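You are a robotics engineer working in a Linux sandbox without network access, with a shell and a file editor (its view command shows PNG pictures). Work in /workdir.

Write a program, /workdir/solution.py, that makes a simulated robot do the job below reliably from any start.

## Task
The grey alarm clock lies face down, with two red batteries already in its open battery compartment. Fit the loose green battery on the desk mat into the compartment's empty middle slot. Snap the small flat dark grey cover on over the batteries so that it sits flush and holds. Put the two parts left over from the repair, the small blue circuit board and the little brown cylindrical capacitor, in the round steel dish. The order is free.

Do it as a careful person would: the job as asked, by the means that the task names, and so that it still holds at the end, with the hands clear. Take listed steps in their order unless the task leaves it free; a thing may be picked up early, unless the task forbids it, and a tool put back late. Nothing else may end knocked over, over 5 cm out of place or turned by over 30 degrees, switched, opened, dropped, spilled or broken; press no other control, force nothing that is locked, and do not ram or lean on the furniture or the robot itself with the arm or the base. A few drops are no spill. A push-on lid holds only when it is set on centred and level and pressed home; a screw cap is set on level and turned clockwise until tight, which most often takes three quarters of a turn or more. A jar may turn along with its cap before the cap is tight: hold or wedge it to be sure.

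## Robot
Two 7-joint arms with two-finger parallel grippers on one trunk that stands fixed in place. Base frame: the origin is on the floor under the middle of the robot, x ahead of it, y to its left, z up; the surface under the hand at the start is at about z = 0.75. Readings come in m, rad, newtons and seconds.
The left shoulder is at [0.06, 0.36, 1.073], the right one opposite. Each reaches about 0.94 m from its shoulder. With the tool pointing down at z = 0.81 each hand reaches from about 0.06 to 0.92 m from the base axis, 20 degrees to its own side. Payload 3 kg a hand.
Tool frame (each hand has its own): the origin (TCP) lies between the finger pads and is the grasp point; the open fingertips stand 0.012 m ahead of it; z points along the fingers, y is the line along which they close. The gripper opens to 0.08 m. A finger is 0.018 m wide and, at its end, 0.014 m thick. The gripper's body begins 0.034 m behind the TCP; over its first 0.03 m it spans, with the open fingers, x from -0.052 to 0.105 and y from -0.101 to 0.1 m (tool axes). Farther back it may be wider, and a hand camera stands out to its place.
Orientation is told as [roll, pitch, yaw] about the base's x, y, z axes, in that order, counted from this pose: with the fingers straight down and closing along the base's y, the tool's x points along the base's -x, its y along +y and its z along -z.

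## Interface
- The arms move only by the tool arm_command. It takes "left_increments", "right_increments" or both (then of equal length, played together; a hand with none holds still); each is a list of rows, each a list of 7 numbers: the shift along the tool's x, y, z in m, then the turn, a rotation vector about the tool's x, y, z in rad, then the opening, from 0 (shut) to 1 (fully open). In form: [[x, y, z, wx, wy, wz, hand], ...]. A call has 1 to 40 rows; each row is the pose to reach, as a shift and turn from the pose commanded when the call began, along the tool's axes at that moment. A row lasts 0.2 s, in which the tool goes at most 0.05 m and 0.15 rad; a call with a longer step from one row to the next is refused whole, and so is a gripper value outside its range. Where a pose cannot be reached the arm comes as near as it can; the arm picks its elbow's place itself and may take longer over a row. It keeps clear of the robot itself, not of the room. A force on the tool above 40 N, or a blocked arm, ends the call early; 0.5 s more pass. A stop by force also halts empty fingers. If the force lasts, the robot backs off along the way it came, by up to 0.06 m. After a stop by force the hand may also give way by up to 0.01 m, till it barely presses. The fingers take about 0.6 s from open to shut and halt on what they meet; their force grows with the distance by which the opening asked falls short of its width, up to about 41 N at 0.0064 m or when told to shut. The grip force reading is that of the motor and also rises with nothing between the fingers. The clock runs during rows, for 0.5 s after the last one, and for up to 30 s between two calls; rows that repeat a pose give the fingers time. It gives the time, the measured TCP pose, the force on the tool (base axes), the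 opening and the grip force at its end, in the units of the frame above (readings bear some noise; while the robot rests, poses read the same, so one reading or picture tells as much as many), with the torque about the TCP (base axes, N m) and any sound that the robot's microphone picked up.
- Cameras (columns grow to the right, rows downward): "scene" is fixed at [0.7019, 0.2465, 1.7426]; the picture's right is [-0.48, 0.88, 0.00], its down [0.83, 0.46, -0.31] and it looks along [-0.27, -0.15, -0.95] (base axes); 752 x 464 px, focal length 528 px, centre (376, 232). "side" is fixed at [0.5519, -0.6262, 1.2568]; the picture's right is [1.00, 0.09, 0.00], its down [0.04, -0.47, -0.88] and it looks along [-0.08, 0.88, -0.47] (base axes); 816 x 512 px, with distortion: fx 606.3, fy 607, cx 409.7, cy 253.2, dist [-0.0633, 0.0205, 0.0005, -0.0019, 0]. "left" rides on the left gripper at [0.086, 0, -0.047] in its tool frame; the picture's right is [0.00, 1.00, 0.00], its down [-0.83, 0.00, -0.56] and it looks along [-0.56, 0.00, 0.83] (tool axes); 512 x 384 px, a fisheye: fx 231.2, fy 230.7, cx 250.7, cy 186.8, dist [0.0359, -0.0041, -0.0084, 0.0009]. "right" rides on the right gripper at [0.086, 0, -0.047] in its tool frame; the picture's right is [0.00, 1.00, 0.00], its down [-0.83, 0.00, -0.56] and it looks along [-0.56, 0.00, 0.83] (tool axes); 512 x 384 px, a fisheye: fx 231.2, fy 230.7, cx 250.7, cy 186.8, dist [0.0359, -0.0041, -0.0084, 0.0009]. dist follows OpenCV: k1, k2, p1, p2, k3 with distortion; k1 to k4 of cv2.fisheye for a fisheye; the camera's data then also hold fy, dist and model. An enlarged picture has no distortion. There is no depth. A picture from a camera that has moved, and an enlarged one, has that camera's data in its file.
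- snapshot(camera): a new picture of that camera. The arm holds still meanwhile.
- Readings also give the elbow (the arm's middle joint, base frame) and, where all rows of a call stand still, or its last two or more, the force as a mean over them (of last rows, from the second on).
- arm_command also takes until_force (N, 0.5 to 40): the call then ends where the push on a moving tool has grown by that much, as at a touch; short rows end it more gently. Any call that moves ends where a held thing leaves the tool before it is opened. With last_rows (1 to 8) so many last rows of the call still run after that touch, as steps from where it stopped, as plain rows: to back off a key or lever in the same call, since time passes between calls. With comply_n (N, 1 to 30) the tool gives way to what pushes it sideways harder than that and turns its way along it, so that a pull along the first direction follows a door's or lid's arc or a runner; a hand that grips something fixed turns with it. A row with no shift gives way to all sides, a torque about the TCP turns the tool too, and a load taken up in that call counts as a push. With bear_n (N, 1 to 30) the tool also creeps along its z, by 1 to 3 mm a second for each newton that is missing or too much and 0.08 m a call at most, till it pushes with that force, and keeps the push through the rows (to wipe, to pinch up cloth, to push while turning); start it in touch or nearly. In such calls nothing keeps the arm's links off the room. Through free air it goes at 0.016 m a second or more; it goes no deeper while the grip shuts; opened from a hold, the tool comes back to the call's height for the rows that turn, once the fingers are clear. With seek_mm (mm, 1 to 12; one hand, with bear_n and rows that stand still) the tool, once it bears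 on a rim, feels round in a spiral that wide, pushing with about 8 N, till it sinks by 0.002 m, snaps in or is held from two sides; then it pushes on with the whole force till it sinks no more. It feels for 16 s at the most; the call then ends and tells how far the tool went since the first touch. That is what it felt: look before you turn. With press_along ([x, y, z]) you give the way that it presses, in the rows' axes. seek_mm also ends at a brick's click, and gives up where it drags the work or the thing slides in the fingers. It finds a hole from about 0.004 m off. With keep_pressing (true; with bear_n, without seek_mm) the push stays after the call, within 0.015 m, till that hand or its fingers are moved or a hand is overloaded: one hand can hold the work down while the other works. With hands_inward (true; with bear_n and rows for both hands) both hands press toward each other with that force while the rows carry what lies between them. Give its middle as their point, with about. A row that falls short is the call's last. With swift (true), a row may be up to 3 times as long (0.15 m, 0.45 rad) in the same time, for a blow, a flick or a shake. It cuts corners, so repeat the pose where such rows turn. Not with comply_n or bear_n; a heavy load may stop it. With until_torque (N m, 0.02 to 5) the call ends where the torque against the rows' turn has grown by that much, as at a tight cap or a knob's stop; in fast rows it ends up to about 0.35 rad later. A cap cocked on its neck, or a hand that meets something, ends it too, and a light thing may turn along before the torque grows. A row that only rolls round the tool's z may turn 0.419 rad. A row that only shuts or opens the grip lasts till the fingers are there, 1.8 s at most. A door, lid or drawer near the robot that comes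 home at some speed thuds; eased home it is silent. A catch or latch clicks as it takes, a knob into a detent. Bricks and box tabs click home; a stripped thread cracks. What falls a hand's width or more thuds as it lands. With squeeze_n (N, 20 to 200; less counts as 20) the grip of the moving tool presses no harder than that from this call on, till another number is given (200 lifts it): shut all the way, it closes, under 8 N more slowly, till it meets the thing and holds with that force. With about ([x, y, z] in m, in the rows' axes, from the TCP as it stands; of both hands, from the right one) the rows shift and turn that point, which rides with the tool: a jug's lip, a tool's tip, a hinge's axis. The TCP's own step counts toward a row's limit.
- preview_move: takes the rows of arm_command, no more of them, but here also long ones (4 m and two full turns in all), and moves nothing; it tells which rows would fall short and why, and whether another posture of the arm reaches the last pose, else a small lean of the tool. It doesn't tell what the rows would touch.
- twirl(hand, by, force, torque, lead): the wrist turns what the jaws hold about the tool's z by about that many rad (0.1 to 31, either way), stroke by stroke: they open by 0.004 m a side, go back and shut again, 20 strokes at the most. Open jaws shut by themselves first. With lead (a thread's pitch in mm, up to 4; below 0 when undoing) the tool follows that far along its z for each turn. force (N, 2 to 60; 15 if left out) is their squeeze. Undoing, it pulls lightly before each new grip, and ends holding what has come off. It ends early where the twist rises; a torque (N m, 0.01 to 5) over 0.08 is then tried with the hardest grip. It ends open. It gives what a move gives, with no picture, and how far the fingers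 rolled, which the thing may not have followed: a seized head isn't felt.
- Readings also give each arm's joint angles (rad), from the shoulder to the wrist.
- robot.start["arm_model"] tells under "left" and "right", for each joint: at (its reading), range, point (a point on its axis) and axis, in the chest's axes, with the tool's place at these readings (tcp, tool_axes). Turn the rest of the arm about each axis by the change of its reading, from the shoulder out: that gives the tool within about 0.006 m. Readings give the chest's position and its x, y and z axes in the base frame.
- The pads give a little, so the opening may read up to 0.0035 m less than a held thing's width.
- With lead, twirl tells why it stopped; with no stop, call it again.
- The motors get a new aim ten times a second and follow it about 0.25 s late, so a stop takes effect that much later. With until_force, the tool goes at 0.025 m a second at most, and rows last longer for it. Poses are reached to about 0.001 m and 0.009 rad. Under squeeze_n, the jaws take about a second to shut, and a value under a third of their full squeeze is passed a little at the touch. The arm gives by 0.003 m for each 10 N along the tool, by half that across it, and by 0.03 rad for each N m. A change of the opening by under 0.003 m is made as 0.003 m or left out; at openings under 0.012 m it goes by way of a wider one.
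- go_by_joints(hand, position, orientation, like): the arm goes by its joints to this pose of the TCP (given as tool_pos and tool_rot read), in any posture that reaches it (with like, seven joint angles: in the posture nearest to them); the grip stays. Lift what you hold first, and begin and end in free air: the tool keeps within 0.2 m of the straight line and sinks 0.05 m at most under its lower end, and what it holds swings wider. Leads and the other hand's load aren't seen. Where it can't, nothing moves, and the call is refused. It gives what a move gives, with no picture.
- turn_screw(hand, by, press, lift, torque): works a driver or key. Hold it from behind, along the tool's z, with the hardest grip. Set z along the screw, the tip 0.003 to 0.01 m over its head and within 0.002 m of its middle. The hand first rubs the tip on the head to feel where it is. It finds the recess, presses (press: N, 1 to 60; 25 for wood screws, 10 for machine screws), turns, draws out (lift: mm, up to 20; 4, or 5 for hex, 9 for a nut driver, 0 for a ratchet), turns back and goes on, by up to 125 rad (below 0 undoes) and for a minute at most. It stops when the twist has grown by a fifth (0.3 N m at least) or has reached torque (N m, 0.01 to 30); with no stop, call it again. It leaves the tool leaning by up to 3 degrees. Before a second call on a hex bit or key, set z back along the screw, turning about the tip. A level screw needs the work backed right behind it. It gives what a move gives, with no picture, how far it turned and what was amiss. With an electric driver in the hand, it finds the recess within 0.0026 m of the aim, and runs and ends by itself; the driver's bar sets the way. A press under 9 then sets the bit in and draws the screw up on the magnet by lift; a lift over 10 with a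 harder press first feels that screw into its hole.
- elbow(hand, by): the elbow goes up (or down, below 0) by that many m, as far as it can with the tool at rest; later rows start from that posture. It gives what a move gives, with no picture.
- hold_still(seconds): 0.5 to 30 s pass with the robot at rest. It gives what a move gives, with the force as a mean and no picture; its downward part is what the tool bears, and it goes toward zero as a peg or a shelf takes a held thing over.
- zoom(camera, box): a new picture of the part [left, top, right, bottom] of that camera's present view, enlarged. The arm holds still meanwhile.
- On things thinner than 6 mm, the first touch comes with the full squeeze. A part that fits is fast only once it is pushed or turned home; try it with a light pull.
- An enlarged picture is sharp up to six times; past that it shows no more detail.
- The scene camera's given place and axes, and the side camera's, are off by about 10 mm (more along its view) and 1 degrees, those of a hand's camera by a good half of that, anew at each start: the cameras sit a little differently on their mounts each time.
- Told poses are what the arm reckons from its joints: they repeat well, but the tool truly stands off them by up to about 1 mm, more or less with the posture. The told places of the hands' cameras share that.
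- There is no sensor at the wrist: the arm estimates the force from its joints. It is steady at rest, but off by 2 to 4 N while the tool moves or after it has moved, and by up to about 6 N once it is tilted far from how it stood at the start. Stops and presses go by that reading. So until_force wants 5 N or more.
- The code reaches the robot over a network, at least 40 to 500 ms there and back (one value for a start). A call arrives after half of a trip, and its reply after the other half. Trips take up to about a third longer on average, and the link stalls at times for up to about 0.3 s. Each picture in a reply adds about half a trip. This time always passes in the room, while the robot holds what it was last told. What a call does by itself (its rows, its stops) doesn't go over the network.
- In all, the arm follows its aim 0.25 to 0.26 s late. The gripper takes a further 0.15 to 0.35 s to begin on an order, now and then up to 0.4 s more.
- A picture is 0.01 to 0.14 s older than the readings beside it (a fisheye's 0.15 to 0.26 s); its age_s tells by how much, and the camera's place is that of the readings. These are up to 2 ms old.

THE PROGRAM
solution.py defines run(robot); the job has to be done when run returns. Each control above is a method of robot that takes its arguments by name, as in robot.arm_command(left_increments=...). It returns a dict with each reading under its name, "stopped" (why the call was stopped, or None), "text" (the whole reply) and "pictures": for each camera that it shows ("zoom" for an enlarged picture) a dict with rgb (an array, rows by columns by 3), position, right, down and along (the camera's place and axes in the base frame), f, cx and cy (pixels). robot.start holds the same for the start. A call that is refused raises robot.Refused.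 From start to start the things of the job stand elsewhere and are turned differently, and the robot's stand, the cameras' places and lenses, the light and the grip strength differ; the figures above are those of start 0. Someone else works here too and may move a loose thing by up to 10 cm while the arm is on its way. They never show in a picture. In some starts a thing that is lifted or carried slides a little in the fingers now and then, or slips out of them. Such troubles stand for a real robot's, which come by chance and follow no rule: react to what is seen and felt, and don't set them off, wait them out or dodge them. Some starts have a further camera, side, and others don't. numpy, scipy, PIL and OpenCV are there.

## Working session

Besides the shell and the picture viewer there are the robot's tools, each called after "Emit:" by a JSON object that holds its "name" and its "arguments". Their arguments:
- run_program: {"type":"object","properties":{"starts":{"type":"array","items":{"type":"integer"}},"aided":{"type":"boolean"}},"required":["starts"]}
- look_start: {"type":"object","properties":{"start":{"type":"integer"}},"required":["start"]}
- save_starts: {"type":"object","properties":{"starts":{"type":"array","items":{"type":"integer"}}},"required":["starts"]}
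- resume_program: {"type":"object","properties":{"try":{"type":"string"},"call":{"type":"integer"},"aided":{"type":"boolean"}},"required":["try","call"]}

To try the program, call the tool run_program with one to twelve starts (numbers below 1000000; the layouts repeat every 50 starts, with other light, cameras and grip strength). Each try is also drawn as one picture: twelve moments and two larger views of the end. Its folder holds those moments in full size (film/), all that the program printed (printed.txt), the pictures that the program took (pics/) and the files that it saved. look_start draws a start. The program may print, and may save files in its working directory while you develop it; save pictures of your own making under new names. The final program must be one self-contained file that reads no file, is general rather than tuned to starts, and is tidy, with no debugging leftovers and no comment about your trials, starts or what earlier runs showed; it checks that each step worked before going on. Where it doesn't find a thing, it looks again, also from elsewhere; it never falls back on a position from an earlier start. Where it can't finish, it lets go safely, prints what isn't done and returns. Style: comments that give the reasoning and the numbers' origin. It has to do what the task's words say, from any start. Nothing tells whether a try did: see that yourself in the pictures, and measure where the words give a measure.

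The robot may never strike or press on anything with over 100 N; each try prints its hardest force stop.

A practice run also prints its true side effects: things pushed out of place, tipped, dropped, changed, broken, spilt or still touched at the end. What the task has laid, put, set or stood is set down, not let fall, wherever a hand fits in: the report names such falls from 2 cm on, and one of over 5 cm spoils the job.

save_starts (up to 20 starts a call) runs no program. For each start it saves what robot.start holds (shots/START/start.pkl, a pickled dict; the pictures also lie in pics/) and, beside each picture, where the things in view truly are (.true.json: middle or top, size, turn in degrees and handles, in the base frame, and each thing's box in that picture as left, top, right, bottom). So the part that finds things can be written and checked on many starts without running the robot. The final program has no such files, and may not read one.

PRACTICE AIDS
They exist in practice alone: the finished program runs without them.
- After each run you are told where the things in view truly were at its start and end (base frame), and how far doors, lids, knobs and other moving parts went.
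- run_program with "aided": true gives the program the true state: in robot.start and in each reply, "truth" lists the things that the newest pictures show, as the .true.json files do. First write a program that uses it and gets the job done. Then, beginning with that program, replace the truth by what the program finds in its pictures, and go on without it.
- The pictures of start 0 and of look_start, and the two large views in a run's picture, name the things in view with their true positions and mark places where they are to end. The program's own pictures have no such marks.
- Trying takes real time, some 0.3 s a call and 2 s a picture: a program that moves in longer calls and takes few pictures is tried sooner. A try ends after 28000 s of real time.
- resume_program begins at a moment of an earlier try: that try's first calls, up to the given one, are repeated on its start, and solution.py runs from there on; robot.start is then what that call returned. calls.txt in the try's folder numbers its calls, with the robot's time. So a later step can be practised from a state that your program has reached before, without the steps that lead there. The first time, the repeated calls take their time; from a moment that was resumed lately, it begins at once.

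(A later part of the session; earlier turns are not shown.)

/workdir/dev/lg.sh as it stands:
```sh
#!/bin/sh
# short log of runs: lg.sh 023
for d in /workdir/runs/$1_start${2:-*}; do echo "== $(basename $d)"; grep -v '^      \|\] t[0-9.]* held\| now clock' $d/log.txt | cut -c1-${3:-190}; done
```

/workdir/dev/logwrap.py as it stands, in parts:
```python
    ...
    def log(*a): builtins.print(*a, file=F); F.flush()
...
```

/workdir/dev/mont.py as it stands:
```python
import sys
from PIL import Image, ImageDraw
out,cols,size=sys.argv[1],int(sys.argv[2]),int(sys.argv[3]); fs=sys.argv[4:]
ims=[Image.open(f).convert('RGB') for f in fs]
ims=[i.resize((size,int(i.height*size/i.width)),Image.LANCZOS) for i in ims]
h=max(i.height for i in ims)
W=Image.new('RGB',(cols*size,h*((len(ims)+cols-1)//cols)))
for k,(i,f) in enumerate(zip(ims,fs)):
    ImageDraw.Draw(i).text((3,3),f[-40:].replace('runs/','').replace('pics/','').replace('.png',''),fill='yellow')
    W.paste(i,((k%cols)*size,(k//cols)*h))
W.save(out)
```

Emit:
{"name": "run_program", "arguments": {"starts": [0,9,10,18,26,27], "aided": true}}

```text
start 0: the program ran to its end; ended at 442 s after 288 calls; force stops 0; side effects: none; picture: runs/024_start0/film.png
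truly, at the start (base frame, m): small battery middle [0.48, 0.022, 0.758], turned 84.0 degrees; centre clock battery slot top [0.603, 0.275, 0.779], turned -95.0 degrees; alarm clock middle [0.605, 0.296, 0.772], turned -95.0 degrees; salvaged circuit board middle [0.534, -0.113, 0.757], turned 132.0 degrees; steel parts dish middle [0.702, -0.04, 0.774], turned -86.0 degrees; capacitor middle [0.453, 0.037, 0.759], turned -89.0 degrees; test lead plug middle [0.486, 0.34, 0.787], turned -5.0 degrees; range dial middle [0.481, 0.375, 0.783], turned to 135.0 degrees (shut 0.0, open 270.0); test lead plug middle [0.485, 0.326, 0.787], turned -5.0 degrees; space key middle [0.667, 0.375, 0.782], slid to -0.0 (shut 0.0, open 0.004); alt key middle [0.669, 0.447, 0.782], slid to -0.0 (shut 0.0, open 0.004); v key middle [0.687, 0.396, 0.782], slid to -0.0 (shut 0.0, open 0.004); c key middle [0.688, 0.415, 0.782], slid to -0.0 (shut 0.0, open 0.004); sys key middle [0.67, 0.47, 0.782], slid to -0.0 (shut 0.0, open 0.004); menu mouse button middle [0.585, 0.094, 0.775], slid to -0.0 (shut 0.0, open 0.001); b key middle [0.686, 0.377, 0.782], slid to -0.0 (shut 0.0, open 0.004)
truly, at the end (base frame, m): small battery middle [0.603, 0.274, 0.784], turned -96.0 degrees; centre clock battery slot top [0.603, 0.274, 0.779], turned -96.0 degrees; alarm clock middle [0.605, 0.295, 0.772], turned -96.0 degrees; salvaged circuit board middle [0.719, -0.036, 0.771], turned 102.0 degrees; steel parts dish middle [0.702, -0.04, 0.774], turned -86.0 degrees; capacitor middle [0.677, -0.047, 0.773], turned 101.0 degrees; range dial middle [0.481, 0.375, 0.783], turned to 135.0 degrees (shut 0.0, open 270.0); test lead plug middle [0.486, 0.34, 0.787], turned -5.0 degrees; multimeter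 middle [0.481, 0.379, 0.766], turned -5.0 degrees; test lead plug middle [0.485, 0.326, 0.787], turned -5.0 degrees; fine brush middle [0.536, 0.555, 0.756], turned -22.0 degrees; test probe middle [0.557, 0.371, 0.759], turned -88.0 degrees; sys key middle [0.67, 0.47, 0.782], slid to -0.0 (shut 0.0, open 0.004); ctrl key middle [0.671, 0.494, 0.782], slid to -0.0 (shut 0.0, open 0.004); alt key middle [0.669, 0.447, 0.782], slid to -0.0 (shut 0.0, open 0.004); ribbon cable middle [0.568, 0.296, 0.778], its own corners [[0.566, 0.305, 0.762], [0.565, 0.288, 0.762], [0.577, 0.287, 0.788], [0.579, 0.304, 0.788]], 53% lying open
truly, parts that move: range dial turns from 0 (shut) to 270 (open) degrees: 135 at the start, 135 to 135 on the way, 135 at the end; space key slides from 0 (shut) to 4 (open) mm: -0 at the start, -0 to -0 on the way, -0 at the end; alt key slides from 0 (shut) to 4 (open) mm: -0 at the start, -0 to -0 on the way, -0 at the end; v key slides from 0 (shut) to 4 (open) mm: -0 at the start, -0 to -0 on the way, -0 at the end; c key slides from 0 (shut) to 4 (open) mm: -0 at the start, -0 to -0 on the way, -0 at the end; sys key slides from 0 (shut) to 4 (open) mm: -0 at the start, -0 to -0 on the way, -0 at the end; menu mouse button slides from 0 (shut) to 1 (open) mm: -0 at the start, -0 to -0 on the way, -0 at the end; b key slides from 0 (shut) to 4 (open) mm: -0 at the start, -0 to -0 on the way, -0 at the end

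start 9: the program ran to its end; ended at 603 s after 388 calls; force stops 0; side effects: none; picture: runs/024_start9/film.png
truly, at the start (base frame, m): small battery middle [0.436, -0.028, 0.758], turned 52.0 degrees; centre clock battery slot top [0.553, 0.225, 0.779], turned -95.0 degrees; alarm clock middle [0.555, 0.246, 0.772], turned -95.0 degrees; salvaged circuit board middle [0.376, -0.131, 0.757], turned 157.0 degrees; steel parts dish middle [0.63, -0.1, 0.774], turned -90.0 degrees; capacitor middle [0.529, -0.051, 0.759], turned -81.0 degrees; test lead plug middle [0.436, 0.29, 0.787], turned -5.0 degrees; test lead plug middle [0.435, 0.276, 0.787], turned -5.0 degrees; range dial middle [0.431, 0.325, 0.783], turned to 135.0 degrees (shut 0.0, open 270.0); monitor power button middle [0.87, -0.027, 0.963], slid to -0.0 (shut 0.0, open 0.002); multimeter middle [0.431, 0.329, 0.766], turned -5.0 degrees; ribbon cable middle [0.517, 0.246, 0.777], its own corners [[0.514, 0.254, 0.762], [0.514, 0.237, 0.762], [0.527, 0.237, 0.788], [0.528, 0.254, 0.788]], 53% lying open; small battery middle [0.541, 0.227, 0.785], turned -92.0 degrees; test probe middle [0.507, 0.321, 0.759], turned -88.0 degrees; small battery middle [0.564, 0.224, 0.785], turned -92.0 degrees; space key middle [0.617, 0.325, 0.782], slid to -0.0 (shut 0.0, open 0.004)
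truly, at the end (base frame, m): small battery middle [0.556, 0.222, 0.784], turned -95.0 degrees; centre clock battery slot top [0.556, 0.222, 0.779], turned -95.0 degrees; alarm clock middle [0.558, 0.243, 0.772], turned -95.0 degrees; salvaged circuit board middle [0.629, -0.16, 0.771], turned 95.0 degrees; steel parts dish middle [0.611, -0.162, 0.774], turned -90.0 degrees; capacitor middle [0.585, -0.172, 0.773], turned 95.0 degrees; fine brush middle [0.486, 0.505, 0.756], turned -22.0 degrees; computer power button middle [0.655, -0.503, 1.121], slid to -0.0 (shut 0.0, open 0.002); range dial middle [0.431, 0.325, 0.783], turned to 135.0 degrees (shut 0.0, open 270.0); ctrl key middle [0.621, 0.444, 0.782], slid to -0.0 (shut 0.0, open 0.004); multimeter middle [0.431, 0.329, 0.766], turned -5.0 degrees; sys key middle [0.62, 0.42, 0.782], slid to -0.0 (shut 0.0, open 0.004); test lead plug middle [0.436, 0.29, 0.787], turned -5.0 degrees; alt key middle [0.619, 0.397, 0.782], slid to -0.0 (shut 0.0, open 0.004); shift key middle [0.64, 0.434, 0.782], slid to -0.0 (shut 0.0, open 0.004); test lead plug middle [0.435, 0.276, 0.787], turned -5.0 degrees
truly, parts that move: range dial turns from 0 (shut) to 270 (open) degrees: 135 at the start, 135 to 135 on the way, 135 at the end; monitor power button slides from 0 (shut) to 2 (open) mm: -0 at the start, -0 to -0 on the way, -0 at the end; space key slides from 0 (shut) to 4 (open) mm: -0 at the start, -0 to -0 on the way, -0 at the end; ctrl key slides from 0 (shut) to 4 (open) mm: -0 at the start, -0 to -0 on the way, -0 at the end; sys key slides from 0 (shut) to 4 (open) mm: -0 at the start, -0 to -0 on the way, -0 at the end; alt key slides from 0 (shut) to 4 (open) mm: -0 at the start, -0 to -0 on the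 way, -0 at the end; shift key slides from 0 (shut) to 4 (open) mm: -0 at the start, -0 to -0 on the way, -0 at the end; keypad enter key slides from 0 (shut) to 4 (open) mm: -0 at the start, -0 to -0 on the way, -0 at the end

start 10: the program ran to its end; ended at 369 s after 230 calls; force stops 0; side effects: none; picture: runs/024_start10/film.png
truly, at the start (base frame, m): small battery middle [0.466, -0.005, 0.758], turned 7.0 degrees; centre clock battery slot top [0.603, 0.225, 0.779], turned -95.0 degrees; alarm clock middle [0.605, 0.246, 0.772], turned -95.0 degrees; salvaged circuit board middle [0.543, -0.205, 0.757], turned 37.0 degrees; steel parts dish middle [0.688, -0.129, 0.774], turned 70.0 degrees; capacitor middle [0.547, -0.004, 0.759], turned 168.0 degrees; test lead plug middle [0.485, 0.276, 0.787], turned -5.0 degrees; test lead plug middle [0.486, 0.29, 0.787], turned -5.0 degrees; range dial middle [0.481, 0.325, 0.783], turned to 135.0 degrees (shut 0.0, open 270.0); ribbon cable middle [0.567, 0.246, 0.777], its own corners [[0.564, 0.254, 0.762], [0.564, 0.237, 0.762], [0.577, 0.237, 0.788], [0.578, 0.254, 0.788]], 53% lying open; small battery middle [0.591, 0.227, 0.785], turned -92.0 degrees; multimeter middle [0.481, 0.329, 0.766], turned -5.0 degrees; clock circuit board middle [0.549, 0.239, 0.757], turned -90.0 degrees; small battery middle [0.614, 0.224, 0.785], turned -92.0 degrees; test probe middle [0.474, 0.151, 0.759], turned 79.0 degrees; flat brush middle [0.579, 0.156, 0.774], turned 171.0 degrees
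truly, at the end (base frame, m): small battery middle [0.607, 0.226, 0.784], turned -94.0 degrees; centre clock battery slot top [0.607, 0.226, 0.779], turned -94.0 degrees; alarm clock middle [0.609, 0.246, 0.772], turned -94.0 degrees; salvaged circuit board middle [0.706, -0.128, 0.771], turned -85.0 degrees; steel parts dish middle [0.688, -0.129, 0.774], turned 70.0 degrees; capacitor middle [0.663, -0.14, 0.773], turned 95.0 degrees; fine brush middle [0.536, 0.505, 0.756], turned -22.0 degrees; range dial middle [0.481, 0.325, 0.783], turned to 135.0 degrees (shut 0.0, open 270.0); multimeter middle [0.481, 0.329, 0.766], turned -5.0 degrees; test lead plug middle [0.486, 0.29, 0.787], turned -5.0 degrees; test lead plug middle [0.485, 0.276, 0.787], turned -5.0 degrees; test probe middle [0.557, 0.321, 0.759], turned -88.0 degrees; phone middle [0.523, 0.649, 0.758], turned -70.0 degrees; ctrl key middle [0.671, 0.444, 0.782], slid to -0.0 (shut 0.0, open 0.004); phone charger middle [0.497, 0.739, 0.818], turned -90.0 degrees; sys key middle [0.67, 0.42, 0.782], slid to -0.0 (shut 0.0, open 0.004)
truly, parts that move: range dial turns from 0 (shut) to 270 (open) degrees: 135 at the start, 135 to 135 on the way, 135 at the end; monitor power button slides from 0 (shut) to 2 (open) mm: -0 at the start, -0 to -0 on the way, -0 at the end; ctrl key slides from 0 (shut) to 4 (open) mm: -0 at the start, -0 to -0 on the way, -0 at the end; menu mouse button slides from 0 (shut) to 1 (open) mm: -0 at the start, -0 to -0 on the way, -0 at the end; keypad enter key slides from 0 (shut) to 4 (open) mm: -0 at the start, -0 to -0 on the way, -0 at the end; scroll wheel turns from 0 (shut) to 360 (open) degrees: -0 at the start, -0 to -0 on the way, -0 at the end; keypad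 plus key slides from 0 (shut) to 4 (open) mm: -0 at the start, -0 to -0 on the way, -0 at the end; keypad minus key slides from 0 (shut) to 4 (open) mm: -0 at the start, -0 to -0 on the way, -0 at the end

start 18: the program ran to its end; ended at 334 s after 221 calls; force stops 0; side effects: none; picture: runs/024_start18/film.png
truly, at the start (base frame, m): small battery middle [0.577, -0.012, 0.758], turned 39.0 degrees; centre clock battery slot top [0.653, 0.225, 0.779], turned -95.0 degrees; alarm clock middle [0.655, 0.246, 0.772], turned -95.0 degrees; salvaged circuit board middle [0.608, -0.13, 0.757], turned 110.0 degrees; steel parts dish middle [0.73, -0.1, 0.774], turned -90.0 degrees; capacitor middle [0.647, 0.0, 0.759], turned -11.0 degrees; test lead plug middle [0.536, 0.29, 0.787], turned -5.0 degrees; range dial middle [0.531, 0.325, 0.783], turned to 135.0 degrees (shut 0.0, open 270.0); test lead plug middle [0.535, 0.277, 0.787], turned -5.0 degrees; multimeter middle [0.531, 0.329, 0.766], turned -5.0 degrees; test probe middle [0.607, 0.321, 0.759], turned -88.0 degrees; ribbon cable middle [0.617, 0.246, 0.777], its own corners [[0.614, 0.254, 0.762], [0.614, 0.237, 0.762], [0.627, 0.238, 0.788], [0.628, 0.255, 0.788]], 53% lying open; clock circuit board middle [0.599, 0.24, 0.757], turned -90.0 degrees; small battery middle [0.641, 0.227, 0.785], turned -92.0 degrees; small battery middle [0.664, 0.225, 0.785], turned -92.0 degrees; test probe middle [0.523, 0.151, 0.759], turned 79.0 degrees
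truly, at the end (base frame, m): small battery middle [0.654, 0.223, 0.784], turned -95.0 degrees; centre clock battery slot top [0.655, 0.223, 0.779], turned -95.0 degrees; alarm clock middle [0.656, 0.244, 0.772], turned -95.0 degrees; salvaged circuit board middle [0.75, -0.096, 0.771], turned 96.0 degrees; steel parts dish middle [0.731, -0.1, 0.774], turned -90.0 degrees; capacitor middle [0.703, -0.093, 0.773], turned -84.0 degrees; range dial middle [0.531, 0.325, 0.783], turned to 135.0 degrees (shut 0.0, open 270.0); fine brush middle [0.586, 0.505, 0.756], turned -22.0 degrees; multimeter middle [0.531, 0.329, 0.766], turned -5.0 degrees; test lead plug middle [0.536, 0.29, 0.787], turned -5.0 degrees; test lead plug middle [0.535, 0.277, 0.787], turned -5.0 degrees; phone middle [0.573, 0.65, 0.758], turned -70.0 degrees; phone charger middle [0.547, 0.74, 0.818], turned -90.0 degrees; test probe middle [0.607, 0.321, 0.759], turned -88.0 degrees; travel adaptor middle [0.499, 0.736, 0.798], turned -90.0 degrees; test lead middle [0.475, 0.399, 0.694]
truly, parts that move: range dial turns from 0 (shut) to 270 (open) degrees: 135 at the start, 135 to 135 on the way, 135 at the end; keypad enter key slides from 0 (shut) to 4 (open) mm: -0 at the start, -0 to -0 on the way, -0 at the end; menu mouse button slides from 0 (shut) to 1 (open) mm: -0 at the start, -0 to -0 on the way, -0 at the end; scroll wheel turns from 0 (shut) to 360 (open) degrees: -0 at the start, -0 to -0 on the way, -0 at the end; keypad period key slides from 0 (shut) to 4 (open) mm: -0 at the start, -0 to -0 on the way, -0 at the end; keypad plus key slides from 0 (shut) to 4 (open) mm: -0 at the start, -0 to -0 on the way, -0 at the end; monitor power button slides from 0 (shut) to 2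 (open) mm: -0 at the start, -0 to -0 on the way, -0 at the end; keypad minus key slides from 0 (shut) to 4 (open) mm: -0 at the start, -0 to -0 on the way, -0 at the end

start 26: the program ran to its end; ended at 386 s after 247 calls; force stops 0; side effects: none; picture: runs/024_start26/film.png
truly, at the start (base frame, m): small battery middle [0.448, -0.209, 0.758], turned 1.0 degrees; centre clock battery slot top [0.603, 0.225, 0.779], turned -95.0 degrees; alarm clock middle [0.605, 0.246, 0.772], turned -95.0 degrees; salvaged circuit board middle [0.448, -0.159, 0.757], turned -143.0 degrees; steel parts dish middle [0.611, -0.124, 0.774], turned 15.0 degrees; capacitor middle [0.531, -0.001, 0.759], turned -163.0 degrees; test lead plug middle [0.485, 0.276, 0.787], turned -5.0 degrees; test lead plug middle [0.486, 0.29, 0.787], turned -5.0 degrees; range dial middle [0.481, 0.325, 0.783], turned to 135.0 degrees (shut 0.0, open 270.0); ribbon cable middle [0.567, 0.246, 0.777], its own corners [[0.564, 0.254, 0.762], [0.564, 0.237, 0.762], [0.577, 0.237, 0.788], [0.578, 0.254, 0.788]], 53% lying open; small battery middle [0.591, 0.227, 0.785], turned -92.0 degrees; small battery middle [0.614, 0.224, 0.785], turned -92.0 degrees; multimeter middle [0.481, 0.329, 0.766], turned -5.0 degrees; clock circuit board middle [0.549, 0.239, 0.757], turned -90.0 degrees; flat brush middle [0.579, 0.156, 0.774], turned 171.0 degrees; test probe middle [0.557, 0.321, 0.759], turned -88.0 degrees
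truly, at the end (base frame, m): small battery middle [0.604, 0.228, 0.784], turned -95.0 degrees; centre clock battery slot top [0.605, 0.227, 0.779], turned -95.0 degrees; alarm clock middle [0.607, 0.248, 0.772], turned -95.0 degrees; salvaged circuit board middle [0.448, -0.159, 0.757], turned -143.0 degrees; steel parts dish middle [0.611, -0.124, 0.774], turned 15.0 degrees; capacitor middle [0.586, -0.135, 0.773], turned 99.0 degrees; fine brush middle [0.536, 0.505, 0.756], turned -22.0 degrees; range dial middle [0.481, 0.325, 0.783], turned to 135.0 degrees (shut 0.0, open 270.0); multimeter middle [0.481, 0.329, 0.766], turned -5.0 degrees; test lead plug middle [0.486, 0.29, 0.787], turned -5.0 degrees; test lead plug middle [0.485, 0.276, 0.787], turned -5.0 degrees; test probe middle [0.557, 0.321, 0.759], turned -88.0 degrees; phone middle [0.523, 0.649, 0.758], turned -70.0 degrees; computer power button middle [0.705, -0.503, 1.121], slid to -0.0 (shut 0.0, open 0.002); ctrl key middle [0.671, 0.444, 0.782], slid to -0.0 (shut 0.0, open 0.004); phone charger middle [0.497, 0.739, 0.818], turned -90.0 degrees
truly, parts that move: range dial turns from 0 (shut) to 270 (open) degrees: 135 at the start, 135 to 135 on the way, 135 at the end; menu mouse button slides from 0 (shut) to 1 (open) mm: -0 at the start, -0 to -0 on the way, -0 at the end; keypad enter key slides from 0 (shut) to 4 (open) mm: -0 at the start, -0 to -0 on the way, -0 at the end; scroll wheel turns from 0 (shut) to 360 (open) degrees: -0 at the start, -0 to -0 on the way, -0 at the end; keypad period key slides from 0 (shut) to 4 (open) mm: -0 at the start, -0 to -0 on the way, -0 at the end; keypad plus key slides from 0 (shut) to 4 (open) mm: -0 at the start, -0 to -0 on the way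, -0 at the end; keypad three key slides from 0 (shut) to 4 (open) mm: -0 at the start, -0 to -0 on the way, -0 at the end; monitor power button slides from 0 (shut) to 2 (open) mm: -0 at the start, -0 to -0 on the way, -0 at the end

start 27: the program ran to its end; ended at 420 s after 256 calls; force stops 0; side effects: none; picture: runs/024_start27/film.png
truly, at the start (base frame, m): small battery middle [0.422, -0.116, 0.758], turned 85.0 degrees; centre clock battery slot top [0.553, 0.225, 0.779], turned -95.0 degrees; alarm clock middle [0.555, 0.246, 0.772], turned -95.0 degrees; salvaged circuit board middle [0.379, -0.118, 0.757], turned 84.0 degrees; steel parts dish middle [0.63, -0.1, 0.774], turned -90.0 degrees; capacitor middle [0.411, -0.053, 0.759], turned -49.0 degrees; test lead plug middle [0.436, 0.29, 0.787], turned -5.0 degrees; test lead plug middle [0.435, 0.276, 0.787], turned -5.0 degrees; range dial middle [0.431, 0.325, 0.783], turned to 135.0 degrees (shut 0.0, open 270.0); ribbon cable middle [0.517, 0.246, 0.777], its own corners [[0.514, 0.254, 0.762], [0.514, 0.237, 0.762], [0.527, 0.237, 0.788], [0.528, 0.254, 0.788]], 53% lying open; multimeter middle [0.431, 0.329, 0.766], turned -5.0 degrees; small battery middle [0.541, 0.227, 0.785], turned -92.0 degrees; test probe middle [0.507, 0.321, 0.759], turned -88.0 degrees; small battery middle [0.564, 0.224, 0.785], turned -92.0 degrees; space key middle [0.617, 0.325, 0.782], slid to -0.0 (shut 0.0, open 0.004); clock circuit board middle [0.499, 0.239, 0.757], turned -90.0 degrees
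truly, at the end (base frame, m): small battery middle [0.555, 0.228, 0.784], turned -95.0 degrees; centre clock battery slot top [0.555, 0.228, 0.779], turned -95.0 degrees; alarm clock middle [0.557, 0.249, 0.772], turned -95.0 degrees; salvaged circuit board middle [0.642, -0.091, 0.771], turned -80.0 degrees; steel parts dish middle [0.63, -0.1, 0.774], turned -90.0 degrees; capacitor middle [0.411, -0.053, 0.759], turned -49.0 degrees; fine brush middle [0.486, 0.505, 0.756], turned -22.0 degrees; computer power button middle [0.655, -0.503, 1.121], slid to -0.0 (shut 0.0, open 0.002); range dial middle [0.431, 0.325, 0.783], turned to 135.0 degrees (shut 0.0, open 270.0); ctrl key middle [0.621, 0.444, 0.782], slid to -0.0 (shut 0.0, open 0.004); multimeter middle [0.431, 0.329, 0.766], turned -5.0 degrees; test lead plug middle [0.436, 0.29, 0.787], turned -5.0 degrees; sys key middle [0.62, 0.42, 0.782], slid to -0.0 (shut 0.0, open 0.004); alt key middle [0.619, 0.397, 0.782], slid to -0.0 (shut 0.0, open 0.004); test lead plug middle [0.435, 0.276, 0.787], turned -5.0 degrees; test probe middle [0.507, 0.321, 0.759], turned -88.0 degrees
truly, parts that move: range dial turns from 0 (shut) to 270 (open) degrees: 135 at the start, 135 to 135 on the way, 135 at the end; space key slides from 0 (shut) to 4 (open) mm: -0 at the start, -0 to -0 on the way, -0 at the end; ctrl key slides from 0 (shut) to 4 (open) mm: -0 at the start, -0 to -0 on the way, -0 at the end; sys key slides from 0 (shut) to 4 (open) mm: -0 at the start, -0 to -0 on the way, -0 at the end; alt key slides from 0 (shut) to 4 (open) mm: -0 at the start, -0 to -0 on the way, -0 at the end; keypad enter key slides from 0 (shut) to 4 (open) mm: -0 at the start, -0 to -0 on the way, -0 at the end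; shift key slides from 0 (shut) to 4 (open) mm: -0 at the start, -0 to -0 on the way, -0 at the end; monitor power button slides from 0 (shut) to 2 (open) mm: -0 at the start, -0 to -0 on the way, -0 at the end
```

```bash
cd /workdir; dev/lg.sh 024 26 140; dev/lg.sh 024 27 140
```

```text
== 024_start26
[19]    mount right [0.002333289732897466, 0.005218512406603945, 0.00641546834891777, 0.008868612225487946, -0.010139859296629606, 0.0086044
[25]    grasp circuit board [ 0.4478 -0.1586  0.755 ] turn 0 open 0.038 True room 0.0089 floor 0.753
[30]    glance circuit board None
[30] SETBACK the circuit board is no longer where it was
[36]    grasp circuit board [ 0.4478 -0.1586  0.755 ] turn 0 open 0.038 True room 0.0087 floor 0.753
[40]    glance circuit board None
[40] SETBACK the circuit board is no longer where it was
[46]    grasp circuit board [ 0.4476 -0.1586  0.755 ] turn 0 open 0.038 True room 0.0087 floor 0.753
[50]    glance circuit board None
[50] SETBACK the circuit board is no longer where it was
[56]    grasp capacitor [ 0.5226 -0.0037  0.759 ] turn 0 open 0.018 True room 0.0314 floor 0.753
[60]    glance capacitor (array([-1.5,  0.6,  7.3]), np.float64(-1.3), np.float64(0.92))
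[62]    touch 0.7536
[68]    dishscore 0.3 [0.004 0.001]
[68]    glance dish (array([ 4.,  1., 28.]), np.float64(0.0), 0.3)
[69]    dish floor 0.0005
[100]    mount left [6.40967756105647e-06, 0.003737513796640761, -0.0020591455150612767, 0.003080983098364292, 0.0014734137333524378, 0.0058
[107]    grasp battery [ 0.459  -0.2092  0.7582] turn 0 open 0.0165 True room 0.0054 floor 0.753
[111]    glance battery (array([ 2.7, -0.2,  0. ]), np.float64(-0.2), 0.96)
[113]    touch 0.7532
[119]    glance battery compartment (array([ 0.3, -0. ,  0. ]), np.float64(0.4), 0.8)
[124]    lay short -0.0002
    [126] t191.1 now bat [0.603, 0.223, 0.79] -95.0 15 [0.779, 0.8] from [0.604, 0.226, 0.796] set_opening<release<lay_battery<fit_battery<a
[130]    battery [-1.4 -0.8] -1.6
    [135] t205.2 now bat [0.603, 0.22, 0.79] -95.0 16 [0.779, 0.801] from [0.603, 0.223, 0.79] pinch<fit_battery<attempt
    [137] t208.2 now bat [0.604, 0.223, 0.79] -95.0 15 [0.779, 0.8] from [0.603, 0.22, 0.79] pinch<fit_battery<attempt
    [138] t209.7 now bat [0.605, 0.227, 0.79] -96.0 15 [0.779, 0.801] from [0.604, 0.223, 0.79] pinch<fit_battery<attempt
[144]    battery [ 0.4 -0.1] -2.9
[149]    press 0.7969 0.7969 [ 0.3  0.3 -1.3]
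    [158] t241.5 now bat [0.606, 0.226, 0.786] -95.0 11 [0.779, 0.793] from [0.605, 0.227, 0.79] pinch<fit_battery<attempt
[164]    battery [ 0.2 -0.2] -1.3
[169]    press 0.7902 0.7897 [ 1.4 -0.2  9.7]
    [170] t262.6 now bat [0.604, 0.227, 0.784] -95.0 8 [0.778, 0.79] from [0.606, 0.226, 0.786] rise<press_battery<fit_battery<attempt
[173]    battery [-0.1 -0.4] -0.4
[176]    cover [191.3  19. ] 4.5 0.756 0.83
[176]    grasp cover [0.6003 0.4192 0.756 ] turn 0 open 0.046 True room 0.1 floor 0.753
[180]    glance cover (array([-0.3,  0.9,  0. ]), np.float64(0.0), 0.69)
[182]    touch 0.7534
[188]    glance battery compartment (array([-0.2,  0.1,  0. ]), np.float64(-0.2), 0.84)
[191]    cover touch 0.7937
[196]    cover [ 0.6 -0.3] -0.3 0.7952 0.83
    [205] ODD bear<press_cover<fit_cover<attempt ['heard: snap']
[205]    snap snap 23 [-3.8  0.5 16. ] 0.7953 0.7939
[207]    after 0.7942
[211]    cover [ 0.5 -0.7] -0.3 0.7934 0.83
[217]    grasp circuit board [ 0.4475 -0.1588  0.755 ] turn 0 open 0.038 True room 0.0697 floor 0.753
[221]    glance circuit board None
[221] SETBACK the circuit board is no longer where it was
[227]    grasp circuit board [ 0.4478 -0.1588  0.755 ] turn 0 open 0.038 True room 0.068 floor 0.753
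[231]    glance circuit board None
[231] SETBACK the circuit board is no longer where it was
[237]    grasp circuit board [ 0.4477 -0.1588  0.755 ] turn 0 open 0.038 True room 0.0694 floor 0.753
[241]    glance circuit board None
[241] SETBACK the circuit board is no longer where it was
[247] Not done: the circuit board (the circuit board is no longer where it was).
calls 247 pics 64 t 386.2 cpu 18
== 024_start27
[19]    mount right [-0.007170240813061744, -0.0037207878661350466, 0.007029399497769443, -0.009218354794555376, -0.031768445153955854, -0.0
[29]    grasp circuit board [ 0.3833 -0.1161  0.755 ] turn 0 open 0.038 True room 0.0048 floor 0.753
[33]    glance circuit board (array([-1.2, -2.7, 10.4]), np.float64(-0.4), 0.83)
    [35] t52.0 now pcb [0.377, -0.118, 0.763] 83.0 39 [0.75, 0.777] from [0.379, -0.118, 0.757] touch<pick<put_in_dish<attempt
    [36] t53.8 now pcb [0.384, -0.119, 0.757] 84.0 0 [0.753, 0.761] from [0.377, -0.118, 0.763] touch<pick<put_in_dish<attempt
[36]    touch 0.7535
[43]    dishscore 0.26 [ 0.    -0.011]
[43]    glance dish None
[44]    dish floor 0.0003
[58]    grasp capacitor [ 0.4145 -0.0639  0.759 ] turn 0 open 0.018 True room 0.0163 floor 0.753
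[62]    glance capacitor None
[62] SETBACK the capacitor is no longer where it was
[68]    grasp capacitor [ 0.4148 -0.0643  0.759 ] turn 0 open 0.018 True room 0.0165 floor 0.753
[72]    glance capacitor None
[72] SETBACK the capacitor is no longer where it was
[78]    grasp capacitor [ 0.4137 -0.065   0.759 ] turn 0 open 0.018 True room 0.0168 floor 0.753
[82]    glance capacitor None
[82] SETBACK the capacitor is no longer where it was
[105]    mount left [0.0024416589817626744, -0.0020539931613030547, 0.0017272238716871406, -0.005165285669005294, -0.009176700070345167, 0.0
[113]    grasp battery [ 0.4241 -0.106   0.7582] turn 0 open 0.0165 True room 0.0227 floor 0.753
[117]    glance battery (array([1. , 3.9, 7.8]), np.float64(-0.1), 0.92)
[119]    touch 0.7542
    [125] t196.3 SLID bat [-9.8  0.6  8.4 -0.3  1.   0.   9.2] [0.56, 0.297, 0.808] [0.803, 0.813] settle<carry<approach_slot<lay_battery<fi
[126]    glance battery compartment (array([-0. ,  0.2,  0. ]), np.float64(0.2), 0.68)
[131]    lay short 0.0
    [133] t209.7 now bat [0.551, 0.224, 0.789] -97.0 15 [0.779, 0.8] from [0.551, 0.225, 0.796] set_opening<release<lay_battery<fit_battery<
[137]    battery [-0.9  0.2] -2.8
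    [143] t225.9 now bat [0.553, 0.222, 0.789] -97.0 15 [0.779, 0.8] from [0.551, 0.224, 0.789] pinch<fit_battery<attempt
    [145] t229.1 now bat [0.554, 0.226, 0.789] -97.0 15 [0.779, 0.8] from [0.553, 0.222, 0.789] pinch<fit_battery<attempt
[151]    battery [0.  0.2] -2.3
[156]    press 0.798 0.798 [ 0.4 -0.5  1.3]
    [165] t262.7 now bat [0.555, 0.226, 0.786] -95.0 3 [0.78, 0.792] from [0.554, 0.226, 0.789] pinch<fit_battery<attempt
[171]    battery [-0.  -0.4] -0.6
    [176] t283.4 now bat [0.554, 0.224, 0.784] -95.0 1 [0.779, 0.79] from [0.555, 0.226, 0.786] touch<feel<press_battery<fit_battery<attempt
[177]    press 0.791 0.7902 [-2.5  0.5 12.9]
[181]    battery [-0.  -0.8] -0.1
[184]    cover [193.1  21.1] 4.5 0.756 0.82
[184]    grasp cover [0.5504 0.4203 0.756 ] turn 0 open 0.046 True room 0.1 floor 0.753
[188]    glance cover (array([0. , 0.6, 0. ]), np.float64(0.5), 0.69)
[190]    touch 0.7542
[196]    glance battery compartment (array([0.1, 0.3, 0. ]), np.float64(0.3), 0.84)
    [199] t328.1 now bat [0.554, 0.227, 0.784] -95.0 0 [0.779, 0.789] from [0.554, 0.224, 0.784] touch<lay_cover<fit_cover<attempt
[199]    cover touch 0.7947
[204]    cover [ 1.1 -0.7] 0.2 0.7952 0.83
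    [213] ODD bear<press_cover<fit_cover<attempt ['heard: snap']
[213]    snap snap 23 [-4.4  1.8 17.5] 0.7961 0.7945
[215]    after 0.795
[219]    cover [ 1.8 -0.5] 0.2 0.7934 0.82
[229]    grasp capacitor [ 0.4178 -0.0554  0.759 ] turn 0 open 0.018 True room 0.0876 floor 0.753
[234]    glance capacitor None
[234] SETBACK the capacitor is no longer where it was
[240]    grasp capacitor [ 0.4151 -0.0643  0.759 ] turn 0 open 0.018 True room 0.0906 floor 0.753
[244]    glance capacitor None
[244] SETBACK the capacitor is no longer where it was
[250]    grasp capacitor [ 0.4146 -0.064   0.759 ] turn 0 open 0.018 True room 0.1 floor 0.753
[254]    glance capacitor None
[254] SETBACK the capacitor is no longer where it was
[256] Not done: the capacitor (the capacitor is no longer where it was).
calls 256 pics 67 t 420.0 cpu 17
```

```bash
cd /workdir; cat > dev/pic.sh <<'E'
#!/bin/sh
# pic.sh run_start call -> file of the zoom taken at that log call number
n=$(grep -a "\[$2\] pic " /workdir/runs/$1/log.txt | sed 's/.* pic \([0-9]*\) .*/\1/'); ls /workdir/runs/$1/pics/*_zoom.png | sed -n "${n}p"
E
chmod +x dev/pic.sh; p=dev/pic.sh; python3 dev/mont.py tmp/a.png 6 320 $($p 024_start26 30) $($p 024_start27 62) $($p 024_start27 33) $($p 024_start27 43) $($p 024_start26 68) $($p 024_start26 180) $(ls runs/024_start27/pics/*_zoom.png | sed -n 3,8p); for s in 0 9 10 18; do dev/lg.sh 024 $s 125 | grep -v ' now bat\|mount\|touch 0.75\|  after\|ODD bear'; done
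```

```text
== 024_start0
[25]    grasp circuit board [ 0.5335 -0.1128  0.755 ] turn 0 open 0.038 True room 0.0529 floor 0.753
[30]    glance circuit board (array([ 3.1, -3.7,  0. ]), np.float64(-0.1), 0.94)
[38]    dishscore 0.26 [-0.002 -0.001]
[38]    glance dish None
[40]    dish floor 0.0004
[52]    grasp capacitor [0.453 0.035 0.759] turn 0 open 0.015 False room -0.0003 floor 0.753
[56]    glance capacitor (array([1.4, 6.1, 0. ]), np.float64(0.6), np.float64(0.98))
[56] SETBACK the capacitor is no longer where it was
[63]    grasp capacitor [0.453  0.0352 0.759 ] turn 0 open 0.015 False room -0.0002 floor 0.753
[67]    glance capacitor (array([1.2, 6. , 0. ]), np.float64(0.8), np.float64(0.98))
[67] SETBACK the capacitor is no longer where it was
[73]    grasp capacitor [0.4525 0.0352 0.759 ] turn 0 open 0.015 False room 0.0004 floor 0.753
[77]    glance capacitor (array([1.8, 5.5, 0. ]), np.float64(0.6), np.float64(0.98))
[86]    dishscore 0.26 [0.    0.001]
[86]    glance dish None
[87]    dish floor 0.0002
[125]    grasp battery [0.481  0.0321 0.7582] turn 0 open 0.0165 True room 0.1 floor 0.753
[129]    glance battery (array([-0.3,  3. ,  7.4]), np.float64(0.2), 0.93)
[138]    glance battery compartment None
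[138] SETBACK the battery compartment is no longer where it was
[152]    grasp battery [0.4812 0.0328 0.7582] turn 0 open 0.0165 True room 0.0403 floor 0.753
[156]    glance battery (array([-0.3,  3.5,  7.6]), np.float64(-0.1), 0.92)
[165]    glance battery compartment (array([-0.4, -0.1,  0. ]), np.float64(0.3), 0.72)
[170]    lay short -0.0002
[176]    battery [-1.  -0.3] -1.7
[190]    battery [ 0.1 -0.3] -0.6
[195]    press 0.7968 0.7968 [-1.8  1.2 -1.5]
[210]    battery [-0.  -0.5] -1.0
[215]    press 0.7892 0.7891 [-5.4  0.2 12.1]
[219]    battery [-0.  -0.7] -0.3
[222]    cover [194.2  22.1] 5.1 0.756 0.83
[222]    grasp cover [0.6    0.4691 0.756 ] turn 0 open 0.046 True room 0.1 floor 0.753
[226]    glance cover (array([-0.6,  0.9,  0. ]), np.float64(0.5), 0.68)
[234]    glance battery compartment (array([0.2, 0.6, 0. ]), np.float64(0.0), 0.85)
    [235] t363.7 JUMP cov [0.603, 0.262, 0.794] -96.0 0 [0.792, 0.796] from [0.598, 0.212, 0.806] settle<carry<lay_cover<fit_
    [235] ODD settle<carry<lay_cover<fit_cover<attempt ['stopped in row 3 (left hand): the held thing left the tool; the comm
[235] SETBACK stopped in row 3 (left hand): the held thing left the tool; the commanded pose is now the 
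[240]    cover [-12.4  -0.3] -0.4 0.7935 0.83
[240]    grasp cover [0.6024 0.2619 0.7935] turn 0 open 0.046 True room 0.1 floor 0.792
[244]    glance cover (array([-0.5,  1.2,  1.4]), np.float64(-0.5), 0.61)
[245]    touch 0.7921
[251]    glance battery compartment (array([-0.3, -0.2,  0. ]), np.float64(-0.1), 0.79)
[254]    cover touch 0.7937
[259]    cover [ 0.5 -0.5] 0.1 0.7952 0.85
[271]    snap snap 32 [-5.7  2.5 25. ] 0.7952 0.7935
[277]    cover [0.2 0. ] 0.1 0.7935 0.83
calls 288 pics 66 t 441.9 cpu 22
== 024_start9
    [6] t8.4 JUMP dish [0.612, -0.158, 0.774] -90.0 0 [0.753, 0.795] from [0.63, -0.1, 0.774] look<calibration_views<prepare<
    [8] t9.5 now dish [0.611, -0.162, 0.774] -90.0 0 [0.753, 0.795] from [0.612, -0.158, 0.774] rise<look<calibration_views<p
[36]    grasp circuit board [ 0.3763 -0.1312  0.755 ] turn 0 open 0.038 True room 0.1 floor 0.753
[40]    glance circuit board (array([ 3.3, -1.4,  0. ]), np.float64(0.3), 0.94)
    [46] t64.6 JUMP pcb [0.487, -0.142, 0.757] 130.0 0 [0.753, 0.761] from [0.376, -0.131, 0.807] settle<carry<put_in_dish<at
    [46] ODD settle<carry<put_in_dish<attempt ['stopped in row 6 (right hand): the held thing left the tool; the commanded po
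[46] SETBACK stopped in row 6 (right hand): the held thing left the tool; the commanded pose is now the
[54]    grasp circuit board [ 0.4865 -0.142   0.755 ] turn 0 open 0.038 True room 0.0141 floor 0.753
[58]    glance circuit board (array([ 2.8, -2.9,  0. ]), np.float64(-0.0), 0.94)
[66]    dishscore 0.19 [0.002 0.001]
[66]    glance dish None
[67]    dish floor 0.0006
[79]    grasp capacitor [ 0.5295 -0.0598  0.759 ] turn 0 open 0.018 True room 0.029 floor 0.753
[83]    glance capacitor (array([ 1. , -4.9, 12.7]), np.float64(-2.1), np.float64(0.89))
[92]    dishscore 0.24 [0.005 0.   ]
[92]    glance dish None
[93]    dish floor 0.0005
[124] SETBACK the capacitor is nowhere to be seen
[149] SETBACK the capacitor is nowhere to be seen
[174] SETBACK the capacitor is nowhere to be seen
[202]    grasp battery [ 0.4439 -0.0199  0.7582] turn 0 open 0.0165 True room 0.1 floor 0.753
[206]    glance battery (array([-0.5,  0.1,  5.7]), np.float64(-0.1), 0.95)
[214]    glance battery compartment (array([ 0. , -0.9,  0. ]), np.float64(0.8), 0.63)
[219]    lay short 0.0001
[225]    battery [-1.9 -0.5] -0.9
[239]    battery [-0.3 -0.7] -1.6
[244]    press 0.7971 0.7971 [0.4 0.7 1.4]
[259]    battery [-0.2 -1.1] -0.5
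[264]    press 0.7903 0.7898 [-0.9  0.9 12.1]
[268]    battery [-0.3 -1.4] -0.7
[271]    cover [196.5  23.7] 5.3 0.756 0.81
[271]    grasp cover [0.5512 0.4187 0.756 ] turn 0 open 0.046 True room 0.1 floor 0.753
[275]    glance cover (array([-0.3, -0.6,  0. ]), np.float64(0.0), 0.68)
[283]    glance battery compartment (array([0.4, 0.3, 0. ]), np.float64(-0.5), 0.63)
[286]    cover touch 0.7939
[291]    cover [-0.1 -0.8] -0.2 0.7971 0.81
[298]    snap snap 17 [-1.8  0.6 12.7] 0.7956 0.7941
[304]    cover [-0.1 -1.7] -0.2 0.7953 0.8
[332] SETBACK the capacitor is nowhere to be seen
[361] SETBACK the capacitor is nowhere to be seen
[386] SETBACK the capacitor is nowhere to be seen
[388] Not done: the capacitor (the capacitor is nowhere to be seen).
calls 388 pics 126 t 603.2 cpu 21
== 024_start10
[25]    grasp circuit board [ 0.5425 -0.206   0.755 ] turn 0 open 0.038 True room 0.0797 floor 0.753
[29]    glance circuit board (array([3.6, 2.9, 0. ]), np.float64(-0.2), 0.95)
[37]    dishscore 0.17 [0.004 0.   ]
[37]    glance dish None
[39]    dish floor 0.0006
[51]    grasp capacitor [ 0.5381 -0.0016  0.759 ] turn 0 open 0.018 True room 0.041 floor 0.753
[55]    glance capacitor (array([-2.1,  0.7,  9.5]), np.float64(-0.1), np.float64(0.78))
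[63]    dishscore 0.25 [0.004 0.   ]
[63]    glance dish None
[64]    dish floor 0.0007
[113]    grasp battery [ 0.4783 -0.0036  0.7582] turn 0 open 0.0165 True room 0.1 floor 0.753
[117]    glance battery (array([3.1, 0.5, 0. ]), np.float64(0.2), 0.96)
    [124] t193.7 SLID bat [11.  -0.9  7.5 -0.2  1.   0.   9.1] [0.598, 0.175, 0.809] [0.804, 0.814] settle<carry<approach_slo
[125]    glance battery compartment (array([ 0.3, -0.2,  0. ]), np.float64(-0.4), 0.73)
[130]    lay short -0.0006
[136]    battery [-1.8 -0.1] -2.1
[150]    battery [-0.2  0. ] -1.9
[155]    press 0.797 0.797 [ 0.7 -1.   1.7]
[170]    battery [-0.2 -0.3] -1.1
[175]    press 0.7895 0.7895 [-1.8  0.8 11.1]
[179]    battery [-0.3 -0.7] 0.1
[182]    cover [192.7  22. ] 4.4 0.756 0.83
[182]    grasp cover [0.6011 0.4208 0.756 ] turn 0 open 0.046 True room 0.1 floor 0.753
[186]    glance cover (array([-0.3,  0.3,  0. ]), np.float64(0.5), 0.67)
[194]    glance battery compartment (array([ 0.2, -0. ,  0. ]), np.float64(-0.2), 0.72)
[197]    cover touch 0.7941
[202]    cover [-0.4 -1.8] -0.4 0.7953 0.84
[214]    snap snap 32 [-6.7  0.3 26.8] 0.7956 0.7938
[220]    cover [-0.6 -1.7] -0.4 0.7934 0.82
calls 230 pics 55 t 368.8 cpu 17
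== 024_start18
[25]    grasp circuit board [ 0.6083 -0.1294  0.755 ] turn 0 open 0.038 True room 0.0057 floor 0.753
[30]    glance circuit board (array([ 1.6, -3.4,  0. ]), np.float64(-0.0), 0.94)
[38]    dishscore 0.25 [0.006 0.   ]
[38]    glance dish None
[40]    dish floor 0.001
[52]    grasp capacitor [ 0.6561 -0.0016  0.759 ] turn 0 open 0.018 True room 0.0142 floor 0.753
[56]    glance capacitor (array([-3.4,  1. , 10.4]), np.float64(0.3), np.float64(0.86))
[64]    dishscore 0.29 [0.004 0.002]
[64]    glance dish None
[65]    dish floor 0.0008
[102]    grasp battery [ 0.5859 -0.0039  0.7582] turn 0 open 0.0165 True room 0.0547 floor 0.753
[106]    glance battery (array([2.4, 0.7, 0. ]), np.float64(0.6), 0.97)
[114]    glance battery compartment (array([ 1.6, -1.8,  0. ]), np.float64(0.3), 0.85)
[119]    lay short -0.0
[125]    battery [-1.6 -0.8] -1.3
[139]    battery [-0.1 -0.7] -0.8
[144]    press 0.7971 0.7971 [-2.1  0.4  1. ]
[159]    battery [ 0.  -1.1] -0.3
[164]    press 0.7905 0.7895 [-0.4 -0.6 12.6]
[168]    battery [-0.2 -0.9] -0.5
[171]    cover [194.7  21.7] 5.2 0.756 0.82
[171]    grasp cover [0.6498 0.4214 0.756 ] turn 0 open 0.046 True room 0.1 floor 0.753
[176]    glance cover (array([ 0.3, -1.5,  0. ]), np.float64(0.0), 0.66)
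[184]    glance battery compartment (array([ 1.4, -1.9,  0. ]), np.float64(-0.2), 0.84)
[187]    cover touch 0.794
[192]    cover [-0.2 -0.1] -1.1 0.7952 0.82
    [204] t305.5 now cov [0.655, 0.223, 0.794] -96.0 0 [0.792, 0.796] from [0.653, 0.223, 0.796] bear<press_cover<fit_cover<a
[204]    snap snap 32 [-7.7  1.7 24.5] 0.7954 0.7937
[210]    cover [ 0.5 -1.5] -0.6 0.7934 0.82
calls 221 pics 49 t 333.6 cpu 17
```

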